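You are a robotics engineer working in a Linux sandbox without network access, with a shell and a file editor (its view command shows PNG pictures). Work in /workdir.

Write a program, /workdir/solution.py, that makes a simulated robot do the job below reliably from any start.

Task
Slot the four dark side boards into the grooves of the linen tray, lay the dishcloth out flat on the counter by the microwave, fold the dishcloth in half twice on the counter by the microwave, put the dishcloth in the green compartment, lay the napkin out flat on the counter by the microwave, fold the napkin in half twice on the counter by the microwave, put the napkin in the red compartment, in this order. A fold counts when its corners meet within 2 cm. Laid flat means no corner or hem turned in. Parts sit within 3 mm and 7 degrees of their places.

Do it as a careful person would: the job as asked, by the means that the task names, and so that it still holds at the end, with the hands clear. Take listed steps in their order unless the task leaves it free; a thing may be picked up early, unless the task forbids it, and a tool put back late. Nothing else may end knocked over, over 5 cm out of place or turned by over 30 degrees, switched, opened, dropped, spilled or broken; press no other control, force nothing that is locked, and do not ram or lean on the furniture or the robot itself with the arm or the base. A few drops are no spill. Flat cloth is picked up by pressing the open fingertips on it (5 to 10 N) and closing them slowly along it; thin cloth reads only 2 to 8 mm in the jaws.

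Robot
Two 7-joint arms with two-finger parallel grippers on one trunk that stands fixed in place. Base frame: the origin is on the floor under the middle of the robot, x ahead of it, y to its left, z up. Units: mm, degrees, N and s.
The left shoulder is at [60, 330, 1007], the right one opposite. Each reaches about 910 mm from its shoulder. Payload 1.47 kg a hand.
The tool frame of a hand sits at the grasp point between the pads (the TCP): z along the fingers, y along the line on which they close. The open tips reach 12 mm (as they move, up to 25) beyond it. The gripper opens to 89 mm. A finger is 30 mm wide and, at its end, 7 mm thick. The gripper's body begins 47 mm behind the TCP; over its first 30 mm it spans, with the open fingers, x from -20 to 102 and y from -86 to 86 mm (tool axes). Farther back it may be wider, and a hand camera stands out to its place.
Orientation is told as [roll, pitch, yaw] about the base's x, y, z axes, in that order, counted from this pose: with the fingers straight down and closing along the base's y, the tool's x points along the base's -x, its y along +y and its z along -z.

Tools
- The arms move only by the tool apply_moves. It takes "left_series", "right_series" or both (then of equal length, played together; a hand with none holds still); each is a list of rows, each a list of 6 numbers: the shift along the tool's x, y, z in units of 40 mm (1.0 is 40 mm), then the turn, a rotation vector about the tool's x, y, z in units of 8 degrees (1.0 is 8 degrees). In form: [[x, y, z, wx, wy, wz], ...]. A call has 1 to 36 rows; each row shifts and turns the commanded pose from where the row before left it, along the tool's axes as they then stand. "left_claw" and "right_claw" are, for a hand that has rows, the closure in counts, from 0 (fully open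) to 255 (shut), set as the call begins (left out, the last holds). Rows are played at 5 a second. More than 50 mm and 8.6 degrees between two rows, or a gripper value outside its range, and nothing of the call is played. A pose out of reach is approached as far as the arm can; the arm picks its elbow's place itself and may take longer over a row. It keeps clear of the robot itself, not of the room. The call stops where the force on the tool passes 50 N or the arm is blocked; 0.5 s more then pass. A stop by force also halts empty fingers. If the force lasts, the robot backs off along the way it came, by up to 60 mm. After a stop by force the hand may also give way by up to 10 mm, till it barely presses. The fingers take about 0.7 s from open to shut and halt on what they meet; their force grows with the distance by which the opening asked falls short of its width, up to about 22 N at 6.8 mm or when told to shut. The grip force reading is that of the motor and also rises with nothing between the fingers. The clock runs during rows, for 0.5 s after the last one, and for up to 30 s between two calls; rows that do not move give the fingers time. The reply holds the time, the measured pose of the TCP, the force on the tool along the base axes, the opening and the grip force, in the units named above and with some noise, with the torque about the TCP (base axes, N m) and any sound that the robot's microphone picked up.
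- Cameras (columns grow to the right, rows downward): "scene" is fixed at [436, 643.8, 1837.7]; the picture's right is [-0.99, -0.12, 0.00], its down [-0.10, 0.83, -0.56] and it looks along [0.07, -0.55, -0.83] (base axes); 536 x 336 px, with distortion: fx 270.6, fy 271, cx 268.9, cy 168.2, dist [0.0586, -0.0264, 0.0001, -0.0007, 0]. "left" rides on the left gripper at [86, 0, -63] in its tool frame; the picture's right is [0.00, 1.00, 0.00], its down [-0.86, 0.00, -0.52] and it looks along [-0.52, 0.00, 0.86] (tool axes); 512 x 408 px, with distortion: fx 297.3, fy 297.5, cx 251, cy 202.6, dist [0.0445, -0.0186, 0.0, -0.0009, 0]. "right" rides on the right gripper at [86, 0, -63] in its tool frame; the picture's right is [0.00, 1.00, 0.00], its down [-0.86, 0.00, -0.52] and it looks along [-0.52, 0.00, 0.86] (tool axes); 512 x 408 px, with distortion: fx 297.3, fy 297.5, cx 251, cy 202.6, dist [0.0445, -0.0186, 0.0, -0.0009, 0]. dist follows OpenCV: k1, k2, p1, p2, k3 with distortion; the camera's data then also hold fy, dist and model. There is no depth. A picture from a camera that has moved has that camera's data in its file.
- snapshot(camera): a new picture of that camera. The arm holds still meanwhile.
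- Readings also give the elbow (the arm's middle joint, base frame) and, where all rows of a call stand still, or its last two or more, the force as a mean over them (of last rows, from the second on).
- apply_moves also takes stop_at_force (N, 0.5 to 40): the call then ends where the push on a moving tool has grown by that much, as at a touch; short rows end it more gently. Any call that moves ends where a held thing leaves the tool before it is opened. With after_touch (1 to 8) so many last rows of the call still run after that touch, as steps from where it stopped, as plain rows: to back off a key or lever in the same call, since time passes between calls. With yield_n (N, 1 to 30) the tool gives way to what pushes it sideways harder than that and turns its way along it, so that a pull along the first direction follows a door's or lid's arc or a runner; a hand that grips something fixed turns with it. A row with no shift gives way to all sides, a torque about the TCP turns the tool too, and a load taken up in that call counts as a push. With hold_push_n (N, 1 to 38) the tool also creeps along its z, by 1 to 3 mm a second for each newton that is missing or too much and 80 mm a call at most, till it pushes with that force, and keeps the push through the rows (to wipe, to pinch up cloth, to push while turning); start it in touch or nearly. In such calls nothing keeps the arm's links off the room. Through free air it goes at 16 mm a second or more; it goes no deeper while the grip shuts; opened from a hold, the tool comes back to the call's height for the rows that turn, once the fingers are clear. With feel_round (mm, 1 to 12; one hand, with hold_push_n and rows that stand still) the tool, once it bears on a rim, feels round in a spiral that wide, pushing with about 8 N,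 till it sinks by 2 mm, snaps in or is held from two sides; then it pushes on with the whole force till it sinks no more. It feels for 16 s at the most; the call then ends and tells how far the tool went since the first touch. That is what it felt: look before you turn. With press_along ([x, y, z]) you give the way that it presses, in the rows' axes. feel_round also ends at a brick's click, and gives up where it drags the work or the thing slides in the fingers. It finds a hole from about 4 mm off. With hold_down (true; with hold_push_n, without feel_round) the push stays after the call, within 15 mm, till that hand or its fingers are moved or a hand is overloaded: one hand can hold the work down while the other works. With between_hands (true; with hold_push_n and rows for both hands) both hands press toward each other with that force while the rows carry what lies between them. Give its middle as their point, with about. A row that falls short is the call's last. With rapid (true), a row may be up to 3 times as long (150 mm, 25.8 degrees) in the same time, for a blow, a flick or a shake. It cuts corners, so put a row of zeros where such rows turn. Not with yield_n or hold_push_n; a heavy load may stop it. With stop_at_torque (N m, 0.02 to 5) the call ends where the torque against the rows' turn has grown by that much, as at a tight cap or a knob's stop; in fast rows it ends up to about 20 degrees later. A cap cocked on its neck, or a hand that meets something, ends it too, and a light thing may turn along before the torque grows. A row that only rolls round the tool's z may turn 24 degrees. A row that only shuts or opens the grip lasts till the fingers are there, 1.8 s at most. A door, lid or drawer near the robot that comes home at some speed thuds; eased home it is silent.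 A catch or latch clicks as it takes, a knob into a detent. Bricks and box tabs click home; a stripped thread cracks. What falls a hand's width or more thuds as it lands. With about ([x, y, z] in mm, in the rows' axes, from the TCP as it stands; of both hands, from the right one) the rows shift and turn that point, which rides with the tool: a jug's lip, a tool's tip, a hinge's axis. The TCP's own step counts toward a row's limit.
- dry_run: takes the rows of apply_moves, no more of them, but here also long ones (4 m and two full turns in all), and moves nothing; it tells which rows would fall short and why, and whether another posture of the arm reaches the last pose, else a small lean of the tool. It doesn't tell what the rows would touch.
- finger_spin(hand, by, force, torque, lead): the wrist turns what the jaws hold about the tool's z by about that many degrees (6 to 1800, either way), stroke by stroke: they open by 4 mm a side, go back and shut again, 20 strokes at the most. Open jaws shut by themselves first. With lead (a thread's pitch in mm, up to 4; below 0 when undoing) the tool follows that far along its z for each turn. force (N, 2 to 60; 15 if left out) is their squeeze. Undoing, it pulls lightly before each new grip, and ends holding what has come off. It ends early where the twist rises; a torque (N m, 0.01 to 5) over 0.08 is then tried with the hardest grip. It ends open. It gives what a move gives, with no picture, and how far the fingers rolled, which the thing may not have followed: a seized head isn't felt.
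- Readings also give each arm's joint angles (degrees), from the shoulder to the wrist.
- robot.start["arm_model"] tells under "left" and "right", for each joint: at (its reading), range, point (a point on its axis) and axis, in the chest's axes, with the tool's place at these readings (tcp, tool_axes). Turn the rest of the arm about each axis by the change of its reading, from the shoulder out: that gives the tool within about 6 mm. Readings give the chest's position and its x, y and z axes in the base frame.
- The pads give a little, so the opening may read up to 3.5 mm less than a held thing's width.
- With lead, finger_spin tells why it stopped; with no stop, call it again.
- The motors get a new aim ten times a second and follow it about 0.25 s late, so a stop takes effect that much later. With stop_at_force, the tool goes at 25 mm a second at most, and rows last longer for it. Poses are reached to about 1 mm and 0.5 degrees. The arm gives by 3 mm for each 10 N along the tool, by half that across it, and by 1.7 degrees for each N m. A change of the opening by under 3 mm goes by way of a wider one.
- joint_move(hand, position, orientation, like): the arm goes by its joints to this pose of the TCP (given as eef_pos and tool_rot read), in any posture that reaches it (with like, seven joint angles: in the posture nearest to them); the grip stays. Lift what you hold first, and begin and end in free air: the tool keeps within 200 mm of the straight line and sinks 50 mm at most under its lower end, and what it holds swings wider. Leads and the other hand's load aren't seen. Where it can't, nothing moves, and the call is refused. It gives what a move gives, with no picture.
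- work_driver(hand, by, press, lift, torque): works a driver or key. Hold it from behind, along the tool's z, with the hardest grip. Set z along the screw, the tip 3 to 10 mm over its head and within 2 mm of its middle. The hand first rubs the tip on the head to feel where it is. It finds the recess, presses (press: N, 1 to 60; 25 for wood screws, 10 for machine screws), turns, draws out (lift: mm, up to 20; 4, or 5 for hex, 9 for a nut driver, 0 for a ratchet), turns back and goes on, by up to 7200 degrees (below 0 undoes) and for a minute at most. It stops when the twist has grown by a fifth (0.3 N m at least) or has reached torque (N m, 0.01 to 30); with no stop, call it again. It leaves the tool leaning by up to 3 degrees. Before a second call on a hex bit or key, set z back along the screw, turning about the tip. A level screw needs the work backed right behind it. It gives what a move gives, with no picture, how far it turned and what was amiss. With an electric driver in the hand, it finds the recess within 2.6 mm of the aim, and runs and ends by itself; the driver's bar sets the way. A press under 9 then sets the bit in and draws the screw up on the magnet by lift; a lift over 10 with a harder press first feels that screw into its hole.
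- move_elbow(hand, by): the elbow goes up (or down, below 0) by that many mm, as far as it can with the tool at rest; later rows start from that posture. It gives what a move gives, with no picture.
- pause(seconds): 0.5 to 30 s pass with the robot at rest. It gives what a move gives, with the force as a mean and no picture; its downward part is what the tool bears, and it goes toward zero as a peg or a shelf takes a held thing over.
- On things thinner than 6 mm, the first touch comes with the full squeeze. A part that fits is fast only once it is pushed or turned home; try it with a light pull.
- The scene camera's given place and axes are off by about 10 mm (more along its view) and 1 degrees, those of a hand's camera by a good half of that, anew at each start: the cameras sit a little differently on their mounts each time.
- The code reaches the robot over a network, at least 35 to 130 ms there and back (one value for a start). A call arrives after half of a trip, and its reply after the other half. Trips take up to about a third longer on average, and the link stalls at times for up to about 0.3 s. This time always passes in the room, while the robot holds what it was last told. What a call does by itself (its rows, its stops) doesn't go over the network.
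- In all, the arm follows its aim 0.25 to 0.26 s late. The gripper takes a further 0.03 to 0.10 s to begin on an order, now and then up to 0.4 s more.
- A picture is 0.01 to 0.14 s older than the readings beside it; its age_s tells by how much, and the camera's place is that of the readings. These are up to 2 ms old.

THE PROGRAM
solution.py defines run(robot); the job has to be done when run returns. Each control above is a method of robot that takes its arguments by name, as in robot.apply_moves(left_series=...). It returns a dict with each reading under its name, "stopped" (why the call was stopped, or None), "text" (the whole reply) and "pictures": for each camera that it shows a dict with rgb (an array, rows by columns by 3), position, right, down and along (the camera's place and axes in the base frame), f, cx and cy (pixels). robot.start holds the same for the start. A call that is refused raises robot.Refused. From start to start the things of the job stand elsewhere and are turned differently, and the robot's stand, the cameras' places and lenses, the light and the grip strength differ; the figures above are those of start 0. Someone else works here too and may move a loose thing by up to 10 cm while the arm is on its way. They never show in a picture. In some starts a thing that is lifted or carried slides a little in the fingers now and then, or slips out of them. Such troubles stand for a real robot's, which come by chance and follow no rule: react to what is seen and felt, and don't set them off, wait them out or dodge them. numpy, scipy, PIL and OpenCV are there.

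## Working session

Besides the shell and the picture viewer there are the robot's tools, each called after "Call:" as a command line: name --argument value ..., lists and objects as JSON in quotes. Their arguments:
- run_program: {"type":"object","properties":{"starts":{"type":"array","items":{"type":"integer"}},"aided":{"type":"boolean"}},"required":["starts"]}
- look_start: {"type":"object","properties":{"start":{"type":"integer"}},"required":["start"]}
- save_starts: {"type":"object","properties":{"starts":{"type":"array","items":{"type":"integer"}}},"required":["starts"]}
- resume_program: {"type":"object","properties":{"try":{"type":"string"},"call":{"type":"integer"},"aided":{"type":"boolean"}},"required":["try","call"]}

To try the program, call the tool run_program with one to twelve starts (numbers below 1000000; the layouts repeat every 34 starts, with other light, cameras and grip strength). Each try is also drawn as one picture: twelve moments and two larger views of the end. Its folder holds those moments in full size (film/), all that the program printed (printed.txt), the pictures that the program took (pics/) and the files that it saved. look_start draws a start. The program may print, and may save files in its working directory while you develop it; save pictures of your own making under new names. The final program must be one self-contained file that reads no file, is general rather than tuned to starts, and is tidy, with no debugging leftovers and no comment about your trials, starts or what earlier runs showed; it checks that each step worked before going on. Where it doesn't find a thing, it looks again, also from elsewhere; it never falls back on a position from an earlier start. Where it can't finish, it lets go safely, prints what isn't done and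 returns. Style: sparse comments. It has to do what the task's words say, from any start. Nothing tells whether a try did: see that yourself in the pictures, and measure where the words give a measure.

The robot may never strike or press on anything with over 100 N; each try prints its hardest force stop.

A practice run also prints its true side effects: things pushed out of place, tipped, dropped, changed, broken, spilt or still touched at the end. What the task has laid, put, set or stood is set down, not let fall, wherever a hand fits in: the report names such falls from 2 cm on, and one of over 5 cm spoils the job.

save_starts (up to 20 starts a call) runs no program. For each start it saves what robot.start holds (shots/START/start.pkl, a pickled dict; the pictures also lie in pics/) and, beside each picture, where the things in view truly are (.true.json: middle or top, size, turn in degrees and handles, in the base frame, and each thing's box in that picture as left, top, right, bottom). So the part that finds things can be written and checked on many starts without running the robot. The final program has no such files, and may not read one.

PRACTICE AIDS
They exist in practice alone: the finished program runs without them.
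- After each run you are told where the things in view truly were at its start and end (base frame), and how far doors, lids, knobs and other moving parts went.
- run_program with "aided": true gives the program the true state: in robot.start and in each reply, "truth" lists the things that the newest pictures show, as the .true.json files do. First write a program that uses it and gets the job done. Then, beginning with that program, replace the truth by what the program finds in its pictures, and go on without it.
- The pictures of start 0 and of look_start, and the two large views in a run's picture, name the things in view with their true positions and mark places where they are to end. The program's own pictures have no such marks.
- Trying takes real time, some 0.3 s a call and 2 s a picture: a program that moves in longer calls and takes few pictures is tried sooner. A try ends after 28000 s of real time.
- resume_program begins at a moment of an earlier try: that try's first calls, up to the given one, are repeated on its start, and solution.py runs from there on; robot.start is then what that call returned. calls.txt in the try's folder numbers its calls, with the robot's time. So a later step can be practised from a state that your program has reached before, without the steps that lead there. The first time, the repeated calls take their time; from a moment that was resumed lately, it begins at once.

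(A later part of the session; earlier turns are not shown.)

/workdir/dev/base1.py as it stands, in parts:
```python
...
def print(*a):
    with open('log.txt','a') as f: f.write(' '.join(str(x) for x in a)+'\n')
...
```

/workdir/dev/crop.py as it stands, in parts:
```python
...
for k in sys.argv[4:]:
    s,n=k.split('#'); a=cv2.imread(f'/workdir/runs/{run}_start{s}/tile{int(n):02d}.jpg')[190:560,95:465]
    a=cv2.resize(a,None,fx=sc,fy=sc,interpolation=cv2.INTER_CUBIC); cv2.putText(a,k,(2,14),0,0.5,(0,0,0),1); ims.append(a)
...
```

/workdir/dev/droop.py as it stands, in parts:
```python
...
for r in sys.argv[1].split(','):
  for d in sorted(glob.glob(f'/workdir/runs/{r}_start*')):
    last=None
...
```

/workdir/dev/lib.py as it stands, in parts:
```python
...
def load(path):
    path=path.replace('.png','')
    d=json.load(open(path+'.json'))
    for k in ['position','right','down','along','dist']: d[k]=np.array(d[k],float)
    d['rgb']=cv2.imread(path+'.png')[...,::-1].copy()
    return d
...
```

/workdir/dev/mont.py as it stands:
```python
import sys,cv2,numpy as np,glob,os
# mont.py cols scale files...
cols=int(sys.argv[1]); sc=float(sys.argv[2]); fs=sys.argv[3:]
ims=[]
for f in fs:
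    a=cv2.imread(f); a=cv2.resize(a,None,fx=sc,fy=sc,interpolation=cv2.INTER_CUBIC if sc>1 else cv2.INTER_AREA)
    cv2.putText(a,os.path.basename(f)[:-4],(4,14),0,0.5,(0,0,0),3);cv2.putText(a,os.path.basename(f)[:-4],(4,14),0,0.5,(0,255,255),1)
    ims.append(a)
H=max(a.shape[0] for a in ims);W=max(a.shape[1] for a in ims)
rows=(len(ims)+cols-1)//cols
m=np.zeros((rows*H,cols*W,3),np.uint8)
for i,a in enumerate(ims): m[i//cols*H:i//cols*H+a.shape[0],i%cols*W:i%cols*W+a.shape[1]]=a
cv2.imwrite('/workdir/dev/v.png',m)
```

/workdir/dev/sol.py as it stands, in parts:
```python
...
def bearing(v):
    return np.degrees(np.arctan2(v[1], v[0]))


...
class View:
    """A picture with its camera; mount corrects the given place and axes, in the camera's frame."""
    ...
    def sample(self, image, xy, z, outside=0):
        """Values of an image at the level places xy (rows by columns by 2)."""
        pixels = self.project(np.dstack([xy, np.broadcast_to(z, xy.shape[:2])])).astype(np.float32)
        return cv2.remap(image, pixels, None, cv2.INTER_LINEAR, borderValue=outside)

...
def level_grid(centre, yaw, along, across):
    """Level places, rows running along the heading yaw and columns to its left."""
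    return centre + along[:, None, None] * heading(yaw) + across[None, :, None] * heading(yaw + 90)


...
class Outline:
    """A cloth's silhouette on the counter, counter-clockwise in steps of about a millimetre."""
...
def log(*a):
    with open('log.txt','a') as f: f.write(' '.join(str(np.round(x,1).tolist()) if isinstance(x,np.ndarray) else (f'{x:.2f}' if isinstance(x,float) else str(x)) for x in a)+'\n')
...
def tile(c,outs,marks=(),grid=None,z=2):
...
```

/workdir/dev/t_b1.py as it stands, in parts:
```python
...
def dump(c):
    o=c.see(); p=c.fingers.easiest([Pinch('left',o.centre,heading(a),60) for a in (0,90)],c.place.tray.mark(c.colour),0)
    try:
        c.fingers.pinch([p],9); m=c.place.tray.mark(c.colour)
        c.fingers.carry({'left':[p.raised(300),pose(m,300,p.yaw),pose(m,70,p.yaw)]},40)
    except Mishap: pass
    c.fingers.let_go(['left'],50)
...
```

View /workdir/dev/v.png

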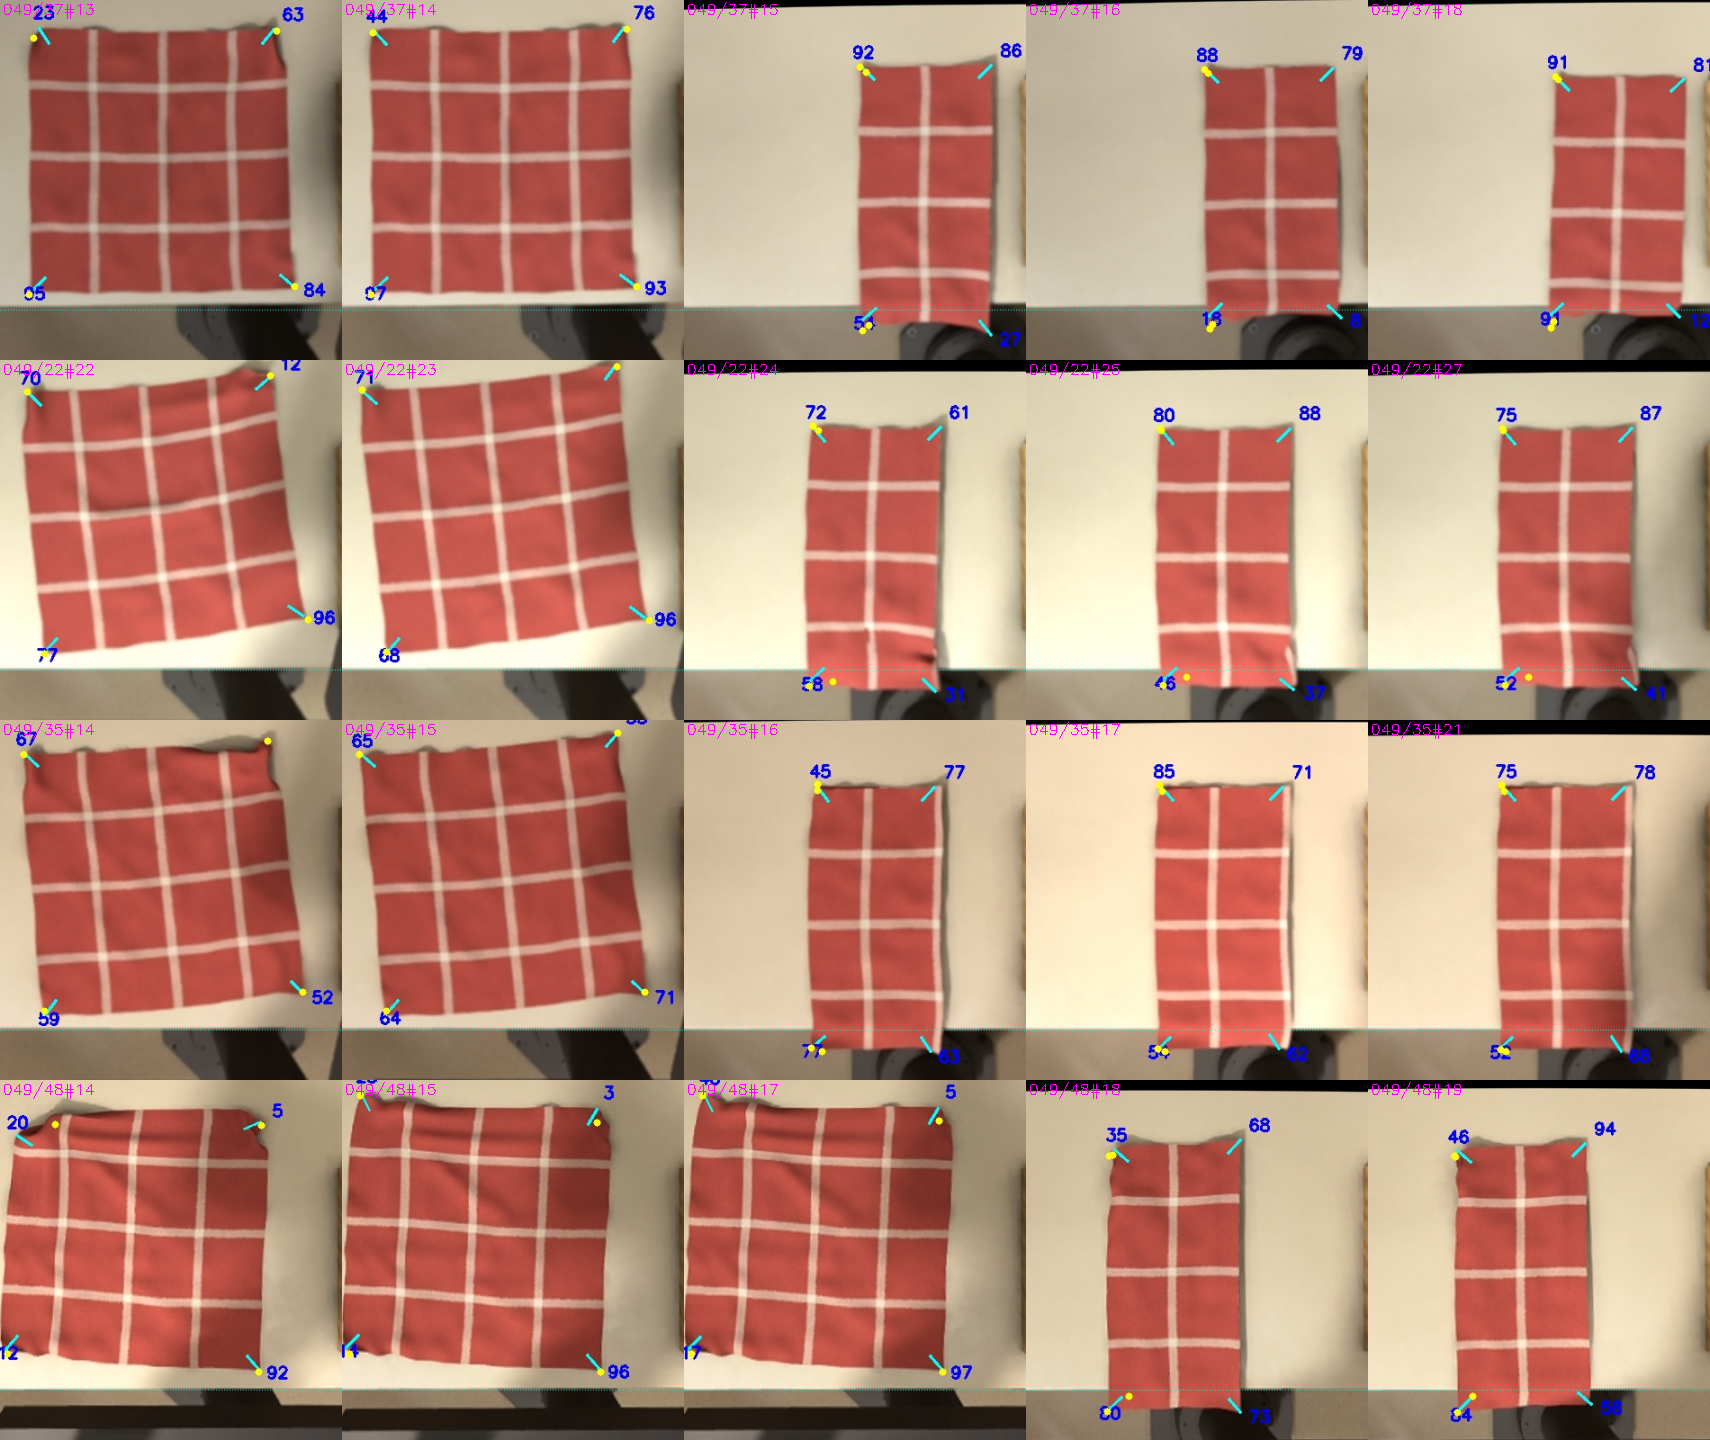

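```bash
cd /workdir && python3 dev/mont.py 4 0.75 runs/049_start22/w0[1-9].jpg runs/049_start22/w1[0-2].jpg runs/049_start48/w0[1-3].jpg  runs/049_start48/w06.jpg
```

```text
(no output)
```

View /workdir/dev/v.png

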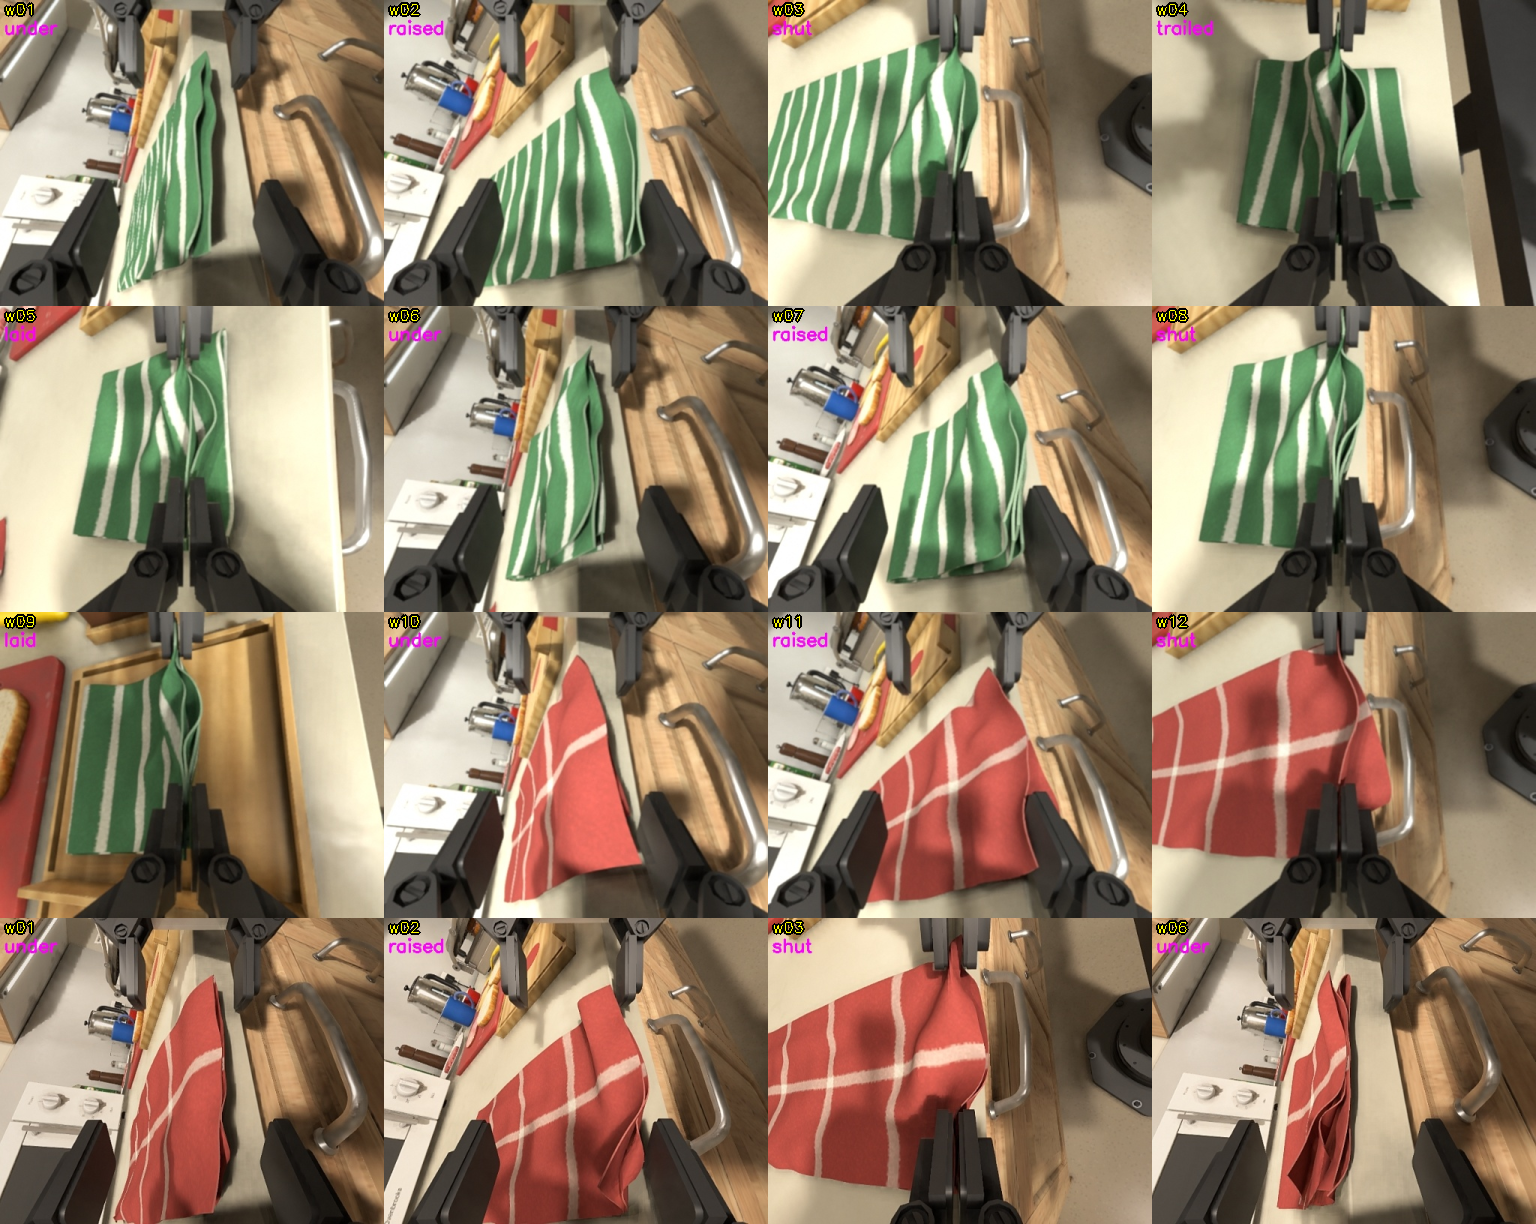

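```bash
cd /workdir && for f in dev/h_linen_old.py dev/i_linen_mid.py dev/i_linen_037.py dev/keep043/i_linen.py; do echo == $f; grep -A1 -E "    def " $f | grep -E '"""' | cut -c9-170; done; for i in 8 9 10 11 12 13 14 15 16 17; do echo "== e$i"; grep -E "^def |#" dev/t_e$i.py | cut -c1-120 | head -5; done
```

```text
== dev/h_linen_old.py
"""Fingertips level on the counter, closing along the given bearing."""
"""Move by poses that give the fingertips' place instead of the TCP's."""
"""Press one fingertip on the cloth, and sweep the hem up to it with the other."""
"""A corner of the square where the cloth is to lie; x and y are signs."""
"""The pinch for a corner, and the yaw that then turns its bisector to inward."""
"""Draw one corner low over the counter to its place."""
"""Hold one side taut in both hands, let the cloth hang, and lay it down while drawing back."""
"""Slide the cloth under the shut fingertips of the left hand."""
"""Lift by the end opposite body, lay the lower half down toward way, and bring the rest back over it."""
== dev/i_linen_mid.py
"""A corner of the square where the cloth is to lie; x and y are signs."""
"""Pinches at both ends of a line, with both cameras toward its left end."""
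"""Lift the held crease, and draw it through stages: each a distance from base toward way, and a rise."""
"""Pinch up the line between ends, let both halves hang, and trail them down, the half toward lead underneath."""
"""Carry the folded cloth by its last crease, and trail it in over the tray's front wall."""
== dev/i_linen_037.py
"""A corner of the square where the cloth is to lie; x and y are signs."""
"""Do the most promising of the moves that the outline allows."""
"""Whether the cloth has stayed doubled through the last moves."""
"""Draw one corner low over the counter to its place; of a doubled cloth, the top layer only."""
"""Hold one side taut, and draw the cloth in over the counter's edge; a near side is only turned to the right."""
"""Pinch up the middles of the side hems, let both halves hang, and trail them down together."""
"""Bring both hands over the end opposite body, leaning apart, with both cameras toward its left."""
"""Pinch a hem of several layers, and see that none of them stays behind on the counter."""
"""The middle of the lower half's hem and the way from there to the crease, as both hands see them."""
"""Let the cloth hang, trail its lower half down from base toward way, and bring the rest back over it."""
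"""Carry the folded cloth by all four hems, and trail it down into its compartment."""
"""Lay down whatever is still held, and clear the hands."""
== dev/keep043/i_linen.py
"""A corner of the square where the cloth is to lie; x and y are signs."""
"""Do the most promising of the moves that the outline allows."""
"""Whether the cloth has stayed doubled through the last moves."""
"""Draw one corner low over the counter to its place; of a doubled cloth, the top layer only."""
"""Hold one side taut, and draw the cloth in over the counter's edge; a near side is only turned to the right."""
"""Stroke outward over a far corner, where a pinch left its ridge, or over one that is drawn in."""
"""Pinch up the middles of the side hems, let both halves hang, and trail them down together."""
"""Push the folded cloth out over the edge, and grip all layers of its near hem."""
"""Draw the strip's lower half in over the edge, and bring the held end back over it."""
"""Carry the folded cloth by all four hems, and trail it down into its compartment."""
"""Lay down whatever is still held, and clear the hands."""
== e8
def stow(c,o,B,gape,inset,tilt,share,shut,rise):
def trial(robot):
== e9
def trial(robot):
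== e10
def trial(robot):
== e11
def trial(robot):
== e12
def trial(robot):
== e13
def trial(robot):
== e14
def trial(robot):
== e15
def trial(robot):
== e16
def ff(c,o):
def trial(robot):
== e17
def trial(robot):
```

```bash
cd /workdir && cat dev/fl.py | head -20; python3 dev/fl.py 049 15:15:17 35:11:14 56:11:14 67:10:14 48:10:14 22:20:22 37:11:13; grep -h -A3 "see#16 " runs/049_start15/log.txt | cut -c1-200
```

```text
import sys,re,ast,numpy as np
# fl.py run start lo hi : fold log in table coordinates
OFF={**{k:(50,50) for k in (3,7,8,12,20,23,25)},**{k:(-50,50) for k in (5,15,30)},14:(-50,-50),33:(0,100)}
run=sys.argv[1]
for a in sys.argv[2:]:
    s,lo,hi=map(int,a.split(':')); o=np.array([*OFF.get(s%34,(0,0)),0])+[360,270,910]; n=0; print('==',s)
    for l in open(f'/workdir/runs/{run}_start{s}/log.txt'):
        m=re.match(r'(see|final)#(\d+)',l)
        if m: n=int(m.group(2))
        if not lo<=n<=hi or l.startswith(('shut','  fold','  flat','untw','tray','  mid r','  ends')): continue
        if n==hi and not m: continue
        k=re.search(r'\[\[\d+, -?\d+, \d{3,4}\].*?\]\]',l)
        if k: l=l.replace(k.group(0),' '.join('%d,%d,%d'%tuple(c) for c in np.array(ast.literal_eval(k.group(0)))-o))
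        l=re.sub(r' t [0-9.]+( \d{4,})?','',l); l=re.sub(r' rt \d+ \[.*?\]','',l); l=re.sub(r' q \[.*','',l); l=re.sub(r'\.00?\b','',l).replace(', ',',')
        if l.startswith('crease'): l='cr'+l.split(',')[2].split(']')[0]
        if l.startswith('  hem'): l='hem '+'/'.join('%d'%float(x) for x in l.split()[2:])
        print(('\n' if m or l.startswith('  w') else ' | ')+l.strip(),end='')
    print()
== 15

see#15 426,99,1 391,18,3 436,54,1 416,207,1 0.20 988 | do drag 0.44 [[703,340],-1,-1]
see#16 189,-55,1 51,-126,1 242,-113,1 198,67,1 0.27 963 | do spread 0.82 [[509,385],[550,210],-1] | STOP 468.30 stopped in row 15 (left hand): the held thing left the tool; the commanded pose is now the measured one | MISHAP stopped in row 15 (left hand): the held thing left the tool; the commanded pose is now the measured one
see#17 86,3,1 35,-135,13 87,-53,26 15,-121,28 0.23 965
== 35

see#11 426,99,1 391,18,3 436,54,1 416,207,1 0.20 988 | do drag 0.44 [[752,290],-1,-1]
see#12 198,-57,1 48,-127,1 258,-103,1 203,73,1 0.27 964 | do spread 0.89 [[564,342],[616,170],-1] | STOP 304 stopped in row 13 (left hand): the held thing left the tool; the commanded pose is now the measured one | MISHAP stopped in row 13 (left hand): the held thing left the tool; the commanded pose is now the measured one
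see#13 167,10,1 49,-128,1 90,-50,18 118,-27,3 0.28 956 | do spread 0.39 [[524,278],[400,132],-1]
see#14 305,138,1 320,-133,1 41,-172,9 20,115,7 0.95 927
== 56

see#11 426,99,1 391,18,3 436,54,1 416,207,1 0.20 988 | do drag 0.45 [[752,290],-1,-1]
see#12 191,-59,1 40,-126,1 251,-107,1 198,70,1 0.27 965 | do spread 0.92 [[559,339],[610,166],-1] | STOP 280.20 stopped in row 15 (left hand): the held thing left the tool; the commanded pose is now the measured one | MISHAP stopped in row 15 (left hand): the held thing left the tool; the commanded pose is now the measured one
see#13 51,16,1 122,-89,1 103,-17,19 82,-99,0 0.25 950 | do drag 0.09 [[500,185],1,-1]
see#14 166,3,1 278,-136,2 274,-41,26 227,-139,4 0.27 952
== 67

see#10 426,99,1 391,18,3 436,54,1 416,207,1 0.20 988 | do drag 0.44 [[753,390],-1,-1]
see#11 189,-52,1 49,-121,1 241,-100,1 200,77,1 0.27 965 | do spread 0.93 [[562,446],[601,273],-1] | STOP 227.20 stopped in row 15 (right hand): the held thing left the tool; the commanded pose is now the measured one | MISHAP stopped in row 15 (right hand): the held thing left the tool; the commanded pose is now the measured one
see#12 62,116,1 61,-15,0 161,-40,7 114,-84,15 0.25 953 | do spread 0.21 [[517,462],[398,295],-1] | SHORT [658,486,949,180,0,0] l F [0.1,0.1,0.4] w 26.30 0.10
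see#13 235,146,1 143,67,12 295,-20,1 319,-52,15 0.37 956 | do spread 0.57 [[675,490],[634,241],-1] | NOTE flips -1 1
see#14 225,153,1 138,138,12 226,-36,4 320,-77,0 0.51 947
== 48

see#10 426,99,1 391,18,3 436,54,1 416,207,1 0.20 988 | do drag 0.47 [[704,239],-1,-1]
see#11 191,-59,1 44,-118,1 272,-111,1 205,64,1 0.28 960 | do spread 0.87 [[517,283],[582,111],-1] | STOP 260.40 stopped in row 14 (left hand): the force on the tool passed its limit at 53 N (the readings are from after the stop); the commanded pose is now the measured one | MISHAP stopped in row 14 (left hand): the force on the tool passed its limit at 53 N (the readings are from after the stop); the commanded pose is now the measured one
see#12 106,25,2 -15,-24,-53 112,-54,14 79,1,28 0.22 961 | do drag 0.04 [[455,123],1,-1]
see#13 179,-11,1 90,-155,17 273,-109,4 187,-56,24 0.34 958 | do spread 0.12 [[623,94],[405,60],-1] | SHORT [609,335,949,180,0,0] l F [-1,-0.2,0.6] w 26.20 0 | SHORT [608,100,949,-180,2,2] r F [-0.2,-0.5,-0.3] w 25.60 0.10 | SHORT [607,321,1064,179,0,-2] l F [-0.6,0.4,-0.8] w 26.20 0.10 | SHORT [598,114,1068,-179,10,10] r F [1.3,-0.8,0.3] w 25.60 0.10
see#14 22,-124,5 296,-128,15 297,101,1 43,155,5 0.91 934
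== 22

see#20 426,99,1 391,18,3 436,54,1 416,207,1 0.20 988 | do drag 0.45 [[752,291],-1,-1]
see#21 173,-67,1 31,-131,1 213,-119,1 192,61,1 0.27 968 | do spread 0.65 [[572,155],[388,142],-1]
see#22 56,-178,1 327,-136,14 308,134,1 17,115,1 0.94 924
== 37

see#11 420,106,1 361,41,1 440,54,1 415,225,1 0.21 982 | do drag 0.23 [[773,364],-1,-1]
see#12 169,-62,1 46,-127,1 226,-116,1 196,66,1 0.25 966 | do spread 0.85 [[607,385],[635,208],-1]
see#13 15,132,1 20,-163,8 305,-146,2 300,124,1 0.96 923
see#16 t 452.40 21161 [[499, 265, 911], [361, 194, 911], [552, 207, 911], [508, 387, 911]] 0.27 963 
  do spread 0.82 [[509.0, 385.0], [550.0, 210.0], -1.0]
shut l t 464.80 rt 1538 [530.0, 363.6, 937.1, 239.6, 2.5, -1.5] F [0.6, -0.6, 8.8] w 3.20 6.20 q [-4, 0, -1, 122, 2, 55, 54]
shut r t 464.80 rt 1538 [547.5, 238.9, 938.7, -180.9, 18.5, 2.8] F [0.0, -1.8, 7.4] w 1.90 10.00 q [48, 54, 13, 46, -25, 69, 62]
```

View /workdir/dev/v.png

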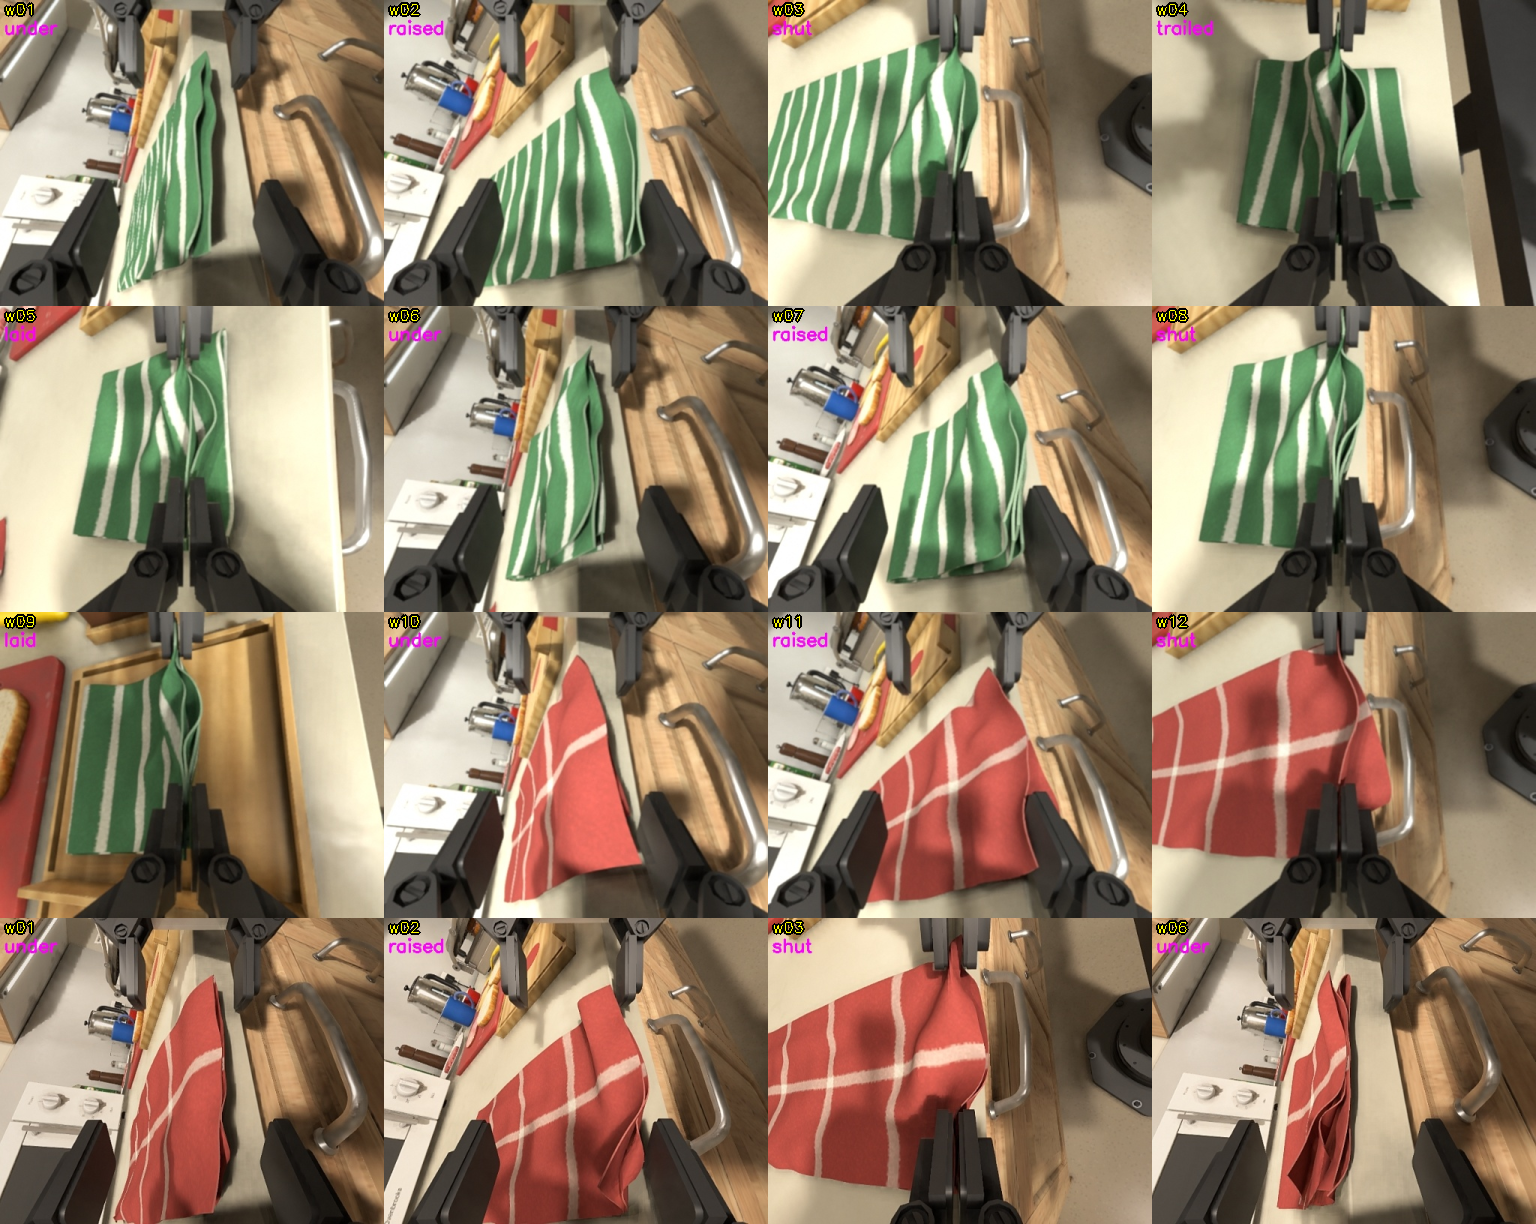

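```bash
cd /workdir && cat > dev/st.py <<'P'
import sys,cv2,numpy as np
# st.py cols scale run/start#tile[,tile..] ... (work region, with the counter's edge)
cols=int(sys.argv[1]); sc=float(sys.argv[2]); ims=[]; run=None
for k in sys.argv[3:]:
    if '/' in k: run,k=k.split('/')
    s,ns=k.split('#')
    for n in ns.split(','):
        a=cv2.imread(f'/workdir/runs/{run}_start{s}/tile{int(n):02d}.jpg')
        a[544,::3]=(255,255,0); a=a[170:590,80:500]
        a=cv2.resize(a,None,fx=sc,fy=sc,interpolation=cv2.INTER_AREA); cv2.putText(a,s+'#'+n,(2,14),0,0.5,(255,0,255),1); ims.append(a)
while len(ims)%cols: ims.append(np.zeros_like(ims[0]))
cv2.imwrite('/workdir/dev/v.png',np.vstack([np.hstack(ims[i:i+cols]) for i in range(0,len(ims),cols)]))
P
python3 dev/st.py 6 0.68 049/15#16 35#12 22#21 37#12 22#1,2 37#1,2,3,5 48#2,3 35#2,3,4,5,6,7 67#2,3,4 56#2,3,4,5,6,7,8 34#3,4; cat > dev/sp.py <<'P'
import sys,glob,re,ast,numpy as np
# sp.py runs : every spread: pair kind, grip widths, outcome
for r in sys.argv[1].split(','):
  for d in sorted(glob.glob(f'/workdir/runs/{r}_start*')):
    cur=None; out=[]
    for l in open(d+'/log.txt'):
        if l.startswith('see#'):
            m=re.match(r'see#(\d+) .*?(\[\[.*\]\]) ([0-9.]+)',l)
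            if not m: continue
            if cur and cur['w']: out.append('#%s %d>%d %s w%s%s'%(cur['n'],cur['o']*100,float(m.group(3))*100,cur['k'],'/'.join(cur['w']),cur['x']))
            cur=None; n=m.group(1); C=np.array(ast.literal_eval(m.group(2)))[:,:2]; o=float(m.group(3))
        elif l.startswith('  do spread'):
            a=ast.literal_eval(l[l.index('['):]); i=[np.linalg.norm(C-p,axis=1).argmin() for p in a[:2]]; e=[np.linalg.norm(C-p,axis=1).min() for p in a[:2]]
            k=('adj' if (i[0]-i[1])%2 else 'diag') if max(e)<15 else 'false%d,%d'%tuple(e)
            cur=dict(n=n,o=o,k=k+('+' if a[2]>0 else ''),w=[],x='')
        elif l.startswith('  do'): cur=None
        elif cur and l.startswith('shut'): cur['w'].append('%.1f'%float(re.search(r' w ([0-9.]+)',l).group(1)))
        elif cur and l.startswith('  taut'): cur['x']+=' L'+l.split()[1].split('.')[0]
        elif cur and l.startswith(('SHORT','MISHAP')) and l[0] not in cur['x']: cur['x']+=' '+l[0]
    print(d.split('/')[-1].replace('_start','/'),'; '.join(out))
P
python3 dev/sp.py 049
```

```text
049/15 #2 71>96 adj w2.5/3.3; #16 27>23 adj w3.2/1.9 M
049/2 #2 61>95 adj w2.5/2.7
049/22 #1 26>40 false7,75 w2.7/3.8; #2 40>89 adj w3.2/2.2; #21 27>94 adj w2.0/9.2
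049/26 #2 63>95 adj w3.7/3.4
049/34 #3 59>76 adj w7.5/7.4; #4 76>85 false5,44 w6.7/9.4; #6 87>81 false5,47 w2.8/5.2; #7 81>56 adj+ w2.9/9.5; #8 56>95 adj w2.7/3.1
049/35 #2 30>60 false3,47 w3.1/3.2; #4 53>85 false56,3 w3.2/3.0; #5 85>86 false57,6 w3.2/3.2; #6 86>83 false59,10 w2.7/2.6; #8 85>63 adj+ w10.2/2.6; #12 27>28 adj w2.8/2.3 M; #13 28>95 adj w2.3/2.0
049/37 #1 26>44 false8,74 w2.6/3.5; #2 44>44 diag w3.0/2.7; #6 53>35 false152,3 w7.6/8.3 S; #12 25>96 adj w3.1/2.0
049/39 #2 71>97 adj w2.3/2.7
049/48 #1 26>40 false9,76 w4.7/3.5; #2 40>39 diag w2.4/1.9; #3 39>45 false15,2 w2.8/3.7; #6 45>45 false27,48+ w3.4/4.3; #7 45>50 false36,34 w7.1/3.3; #11 28>22 adj w2.7/2.6 M; #13 34>91 false43,7 w3.7/1.8 S
049/56 #3 59>57 false50,117 w6.3/2.1 S; #5 52>79 false29,74 w4.1/9.3; #7 87>83 false3,79 w3.2/3.4; #12 27>25 adj w2.8/2.4 M
049/67 #2 30>54 false2,45 w3.1/3.6; #4 59>31 false85,3 w3.5/1.4 M; #11 27>25 adj w3.1/1.8 M; #12 25>37 false97,64 w3.3/6.0 S; #13 37>51 false84,89 w2.8/8.1; #14 51>63 false89,68 w8.9/2.4; #15 63>40 diag w1.9/2.1
049/7 #2 70>97 adj w2.8/3.1
```

View /workdir/dev/v.png

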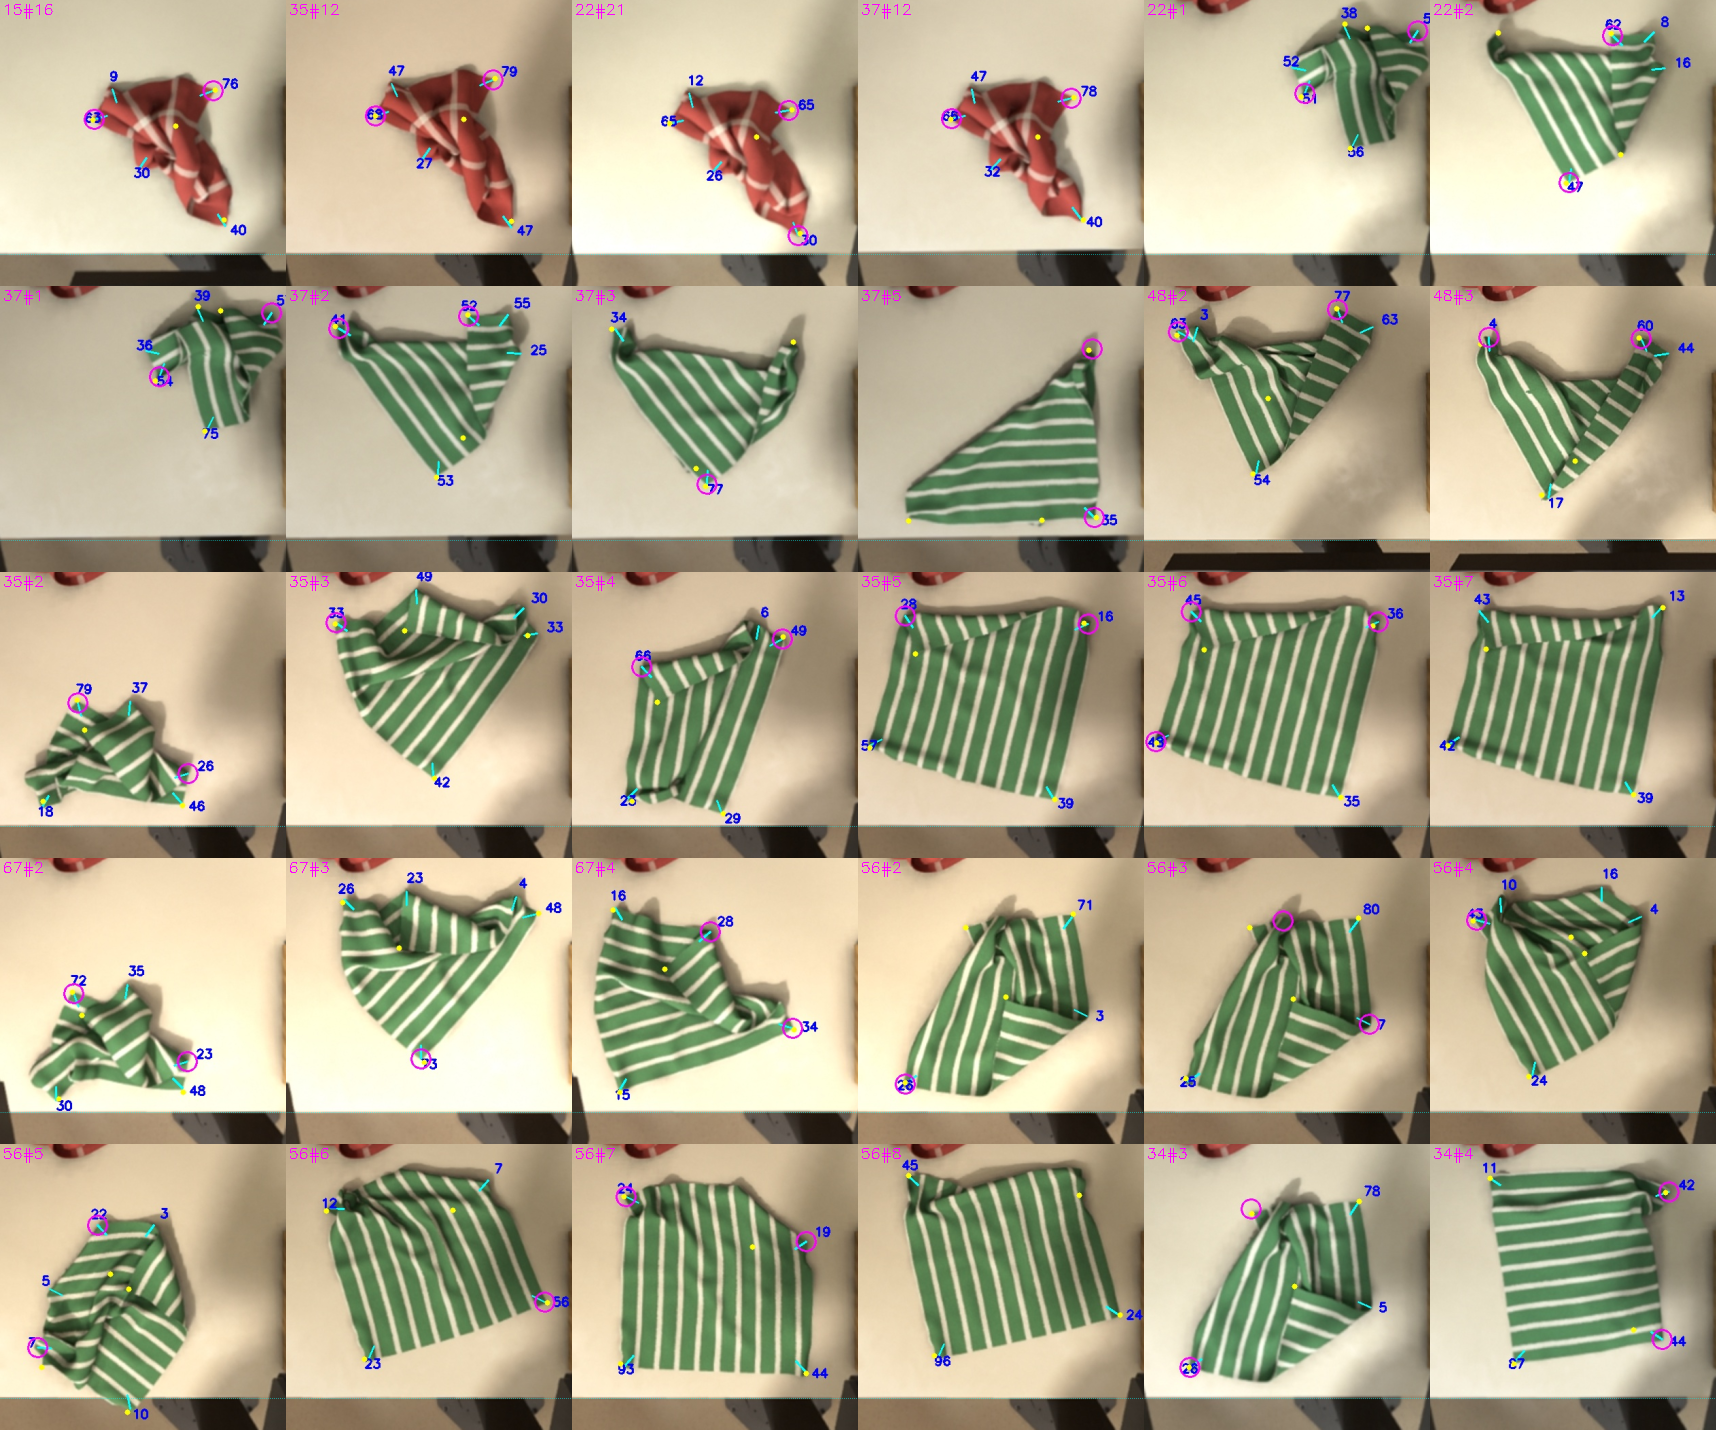

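```bash
cd /workdir && cat dev/pol.py; nproc; python3 -c "import sklearn; print(sklearn.__version__)"; python3 -c "import torch; print(torch.__version__)"; cat > dev/mkset.py <<'P'
import sys,glob,pickle,os; sys.path.insert(0,'/workdir/dev'); os.chdir('/tmp')
from sol import *
S=[]
for f in sorted(glob.glob('/workdir/runs/0*/k*.pkl')):
    k=pickle.load(open(f,'rb'))
    if k['kind']=='see' and k['truth'] and not k['folds']: S.append((f,k['tile'],k['colour'],k['truth']['lies_open']))
import collections
print(collections.Counter((s[0].split('/')[3][:3]) for s in S),len(S),collections.Counter((s[2],int(s[3]*5)) for s in S))
P
python3 dev/mkset.py; grep -n "def level_grid" -A8 parts/*.py; grep -n "class Frame" -A16 parts/b_tray.py
```

```text
# pol.py runs : what the policy would do now
import sys; sys.path.insert(0,'/workdir/dev')
from mock import *
import collections,multiprocessing
def one(d):
  out=[]; c=None
  for f in sorted(glob.glob(d+'/k*.pkl')):
    k=pickle.load(open(f,'rb'))
    if k['kind']!='see' or not k['truth']: continue
    if c is None or c.colour!=k['colour']:
        R,w=setup(); t=k['tray']; w.table=Frame(*t['xy'],910,t['yaw']); w.tray=Tray(*w.table.place(145,-415),926,t['yaw']); c=Linen(w,k['colour']); n=0; start=dict(w.arms.aim)
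    o=Outline(k['extra'],True); n+=1
    if k['folds'] or o.square(c.side,26): n=99
    if n>int(sys.argv[2]): continue
    tc=np.array(k['truth']['own_corners'])[:,:2]; v=View(k['picture'],k['mount'])
    c.neighbours=[p for x in CLOTH_SIDES.keys()-{c.colour} for p in c.outlines(v,x)]
    def name(d):
        e=np.linalg.norm(tc-d.xy,axis=1); return str(e.argmin()) if e.min()<22 else 'x'
    last=[]; sol.did=lambda a,wo,det: last.append((a,wo,det)); c.turned=[]; c.tried=[]; c.areas=c.areas[-1:]
    try: c.open_out(o)
    except Exception as e: out.append(repr(e)); continue
    a,wo,det=last[-1]; nm=''.join(name(x) for x in det if hasattr(x,'xy'))
    tag=a[0].upper()+('+-'[int(det[2]<0)] if a=='spread' else '')+nm+('!' if 'x' in nm or len(nm)==2 and (int(nm[0])-int(nm[1]))%2==0 else '')
    if n>1: out.append('%d:%d %s'%(k['tile'],100*k['truth']['lies_open'],tag))
    else: out.append('|')
  return d.split('/')[-1].replace('_start','/')+' '+' '.join(out)
ds=[d for r in sys.argv[1].split(',') for d in sorted(glob.glob(f'/workdir/runs/{r}_start*'))]
with multiprocessing.Pool(4) as p: print('\n'.join(p.map(one,ds)))
2
Counter({'045': 247, '043': 129, '049': 127, '036': 88, '042': 78, '037': 54, '034': 20, '035': 3, '041': 2, '039': 1, '040': 1, '044': 1}) 751 Counter({('green', 4): 163, ('green', 1): 125, ('green', 3): 124, ('red', 1): 115, ('green', 2): 85, ('red', 4): 81, ('red', 2): 43, ('red', 3): 7, ('green', 5): 6, ('green', 0): 1, ('red', 5): 1})
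parts/c_boardsee.py:3:def level_grid(centre, yaw, along, across):
parts/c_boardsee.py-4-    """Level places, rows running along the heading yaw and columns to its left."""
parts/c_boardsee.py-5-    return centre + along[:, None, None] * heading(yaw) + across[None, :, None] * heading(yaw + 90)
parts/c_boardsee.py-6-
parts/c_boardsee.py-7-
parts/c_boardsee.py-8-def dark_wood(view):
parts/c_boardsee.py-9-    red, blue = view.tints()
parts/c_boardsee.py-10-    return (red > 0.25) & (red < 0.85) & (red + 0.55 * blue > 0.12) & (blue < -0.08)
parts/c_boardsee.py-11-
52:class Frame:
53-    """A level frame."""
54-
55-    def __init__(self, x, y, z, yaw):
56-        self.xy, self.z, self.yaw = np.array([x, y]), z, yaw
57-
58-    def place(self, x, y):
59-        return self.xy + x * heading(self.yaw) + y * heading(self.yaw + 90)
60-
61-    def local(self, xy):
62-        return (xy - self.xy) @ np.array([heading(self.yaw), heading(self.yaw + 90)]).T
63-
64-
65-class Tray(Frame):
66-    """The tray's frame: midway between the marks, y toward the red one, z on its floor."""
67-
68-    @classmethodTraceback (most recent call last):
  File "<string>", line 1, in <module>
    import sklearn; print(sklearn.__version__)
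    ^^^^^^^^^^^^^^
ModuleNotFoundError: No module named 'sklearn'
Traceback (most recent call last):
  File "<string>", line 1, in <module>
    import torch; print(torch.__version__)
    ^^^^^^^^^^^^
ModuleNotFoundError: No module named 'torch'
```

```bash
cd /workdir && cat > dev/mkset.py <<'P'
import sys,glob,pickle,os; sys.path.insert(0,'/workdir/dev'); os.chdir('/tmp')
from sol import *
S=[]
for f in sorted(glob.glob('/workdir/runs/0*/k*.pkl')):
    k=pickle.load(open(f,'rb'))
    if k['kind']=='see' and k['truth'] and not k['folds'] and k['extra'] is not None:
        S.append(dict(name=f.split('/')[3].replace('_start','/')+'#%d'%k['tile'],colour=k['colour'],open=k['truth']['lies_open'],C=np.array(k['truth']['own_corners']),points=k['extra'],picture=k['picture'],mount=k['mount'],table=k['tray']))
pickle.dump(S,open('/tmp/set.pkl','wb')); print(len(S))
P
python3 dev/mkset.py; cat > /tmp/pv.py <<'P'
import sys,pickle,os; sys.path.insert(0,'/workdir/dev'); os.chdir('/tmp')
from sol import *
S=pickle.load(open('/tmp/set.pkl','rb')); T=[];F=[]; rng=np.random.default_rng(0); L=[]
for s in S:
    if s['open']>0.92: continue
    o=Outline(s['points'],True); v=View(s['picture'],s['mount'])
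    for c in o.corners:
        e=np.linalg.norm(s['C'][:,:2]-c.xy,axis=1).min(); L.append((c.score,e))
        if c.score<0.15: continue
        g=level_grid(c.xy,bearing(c.inward)-45,np.arange(-20,70.),np.arange(-20,70.))
        (T if e<12 else F if e>25 else []).append(v.sample(v.rgb,g,912))
L=np.array(L)
for a,b in zip((0,.01,.05,.15,.3,.45,.6,.75),(.01,.05,.15,.3,.45,.6,.75,1)):
    m=(L[:,0]>=a)&(L[:,0]<b); print(a,b,m.sum(),(L[m,1]<12).mean().round(2),(L[m,1]<25).mean().round(2))
rows=[]
for A in (T,F):
    i=rng.choice(len(A),64,replace=False); rows+=[np.hstack([A[j] for j in i[k:k+16]]) for k in range(0,64,16)]+[np.zeros((8,1440,3),np.uint8)]
cv2.imwrite('/workdir/dev/v.png',cv2.resize(np.vstack(rows)[...,::-1],None,fx=1.15,fy=1.15))
P
python3 /tmp/pv.py
```

```text
751
0 0.01 2308 0.05 0.1
0.01 0.05 430 0.18 0.33
0.05 0.15 419 0.3 0.39
0.15 0.3 468 0.52 0.55
0.3 0.45 419 0.57 0.61
0.45 0.6 297 0.69 0.71
0.6 0.75 202 0.89 0.91
0.75 1 269 0.94 0.95
```

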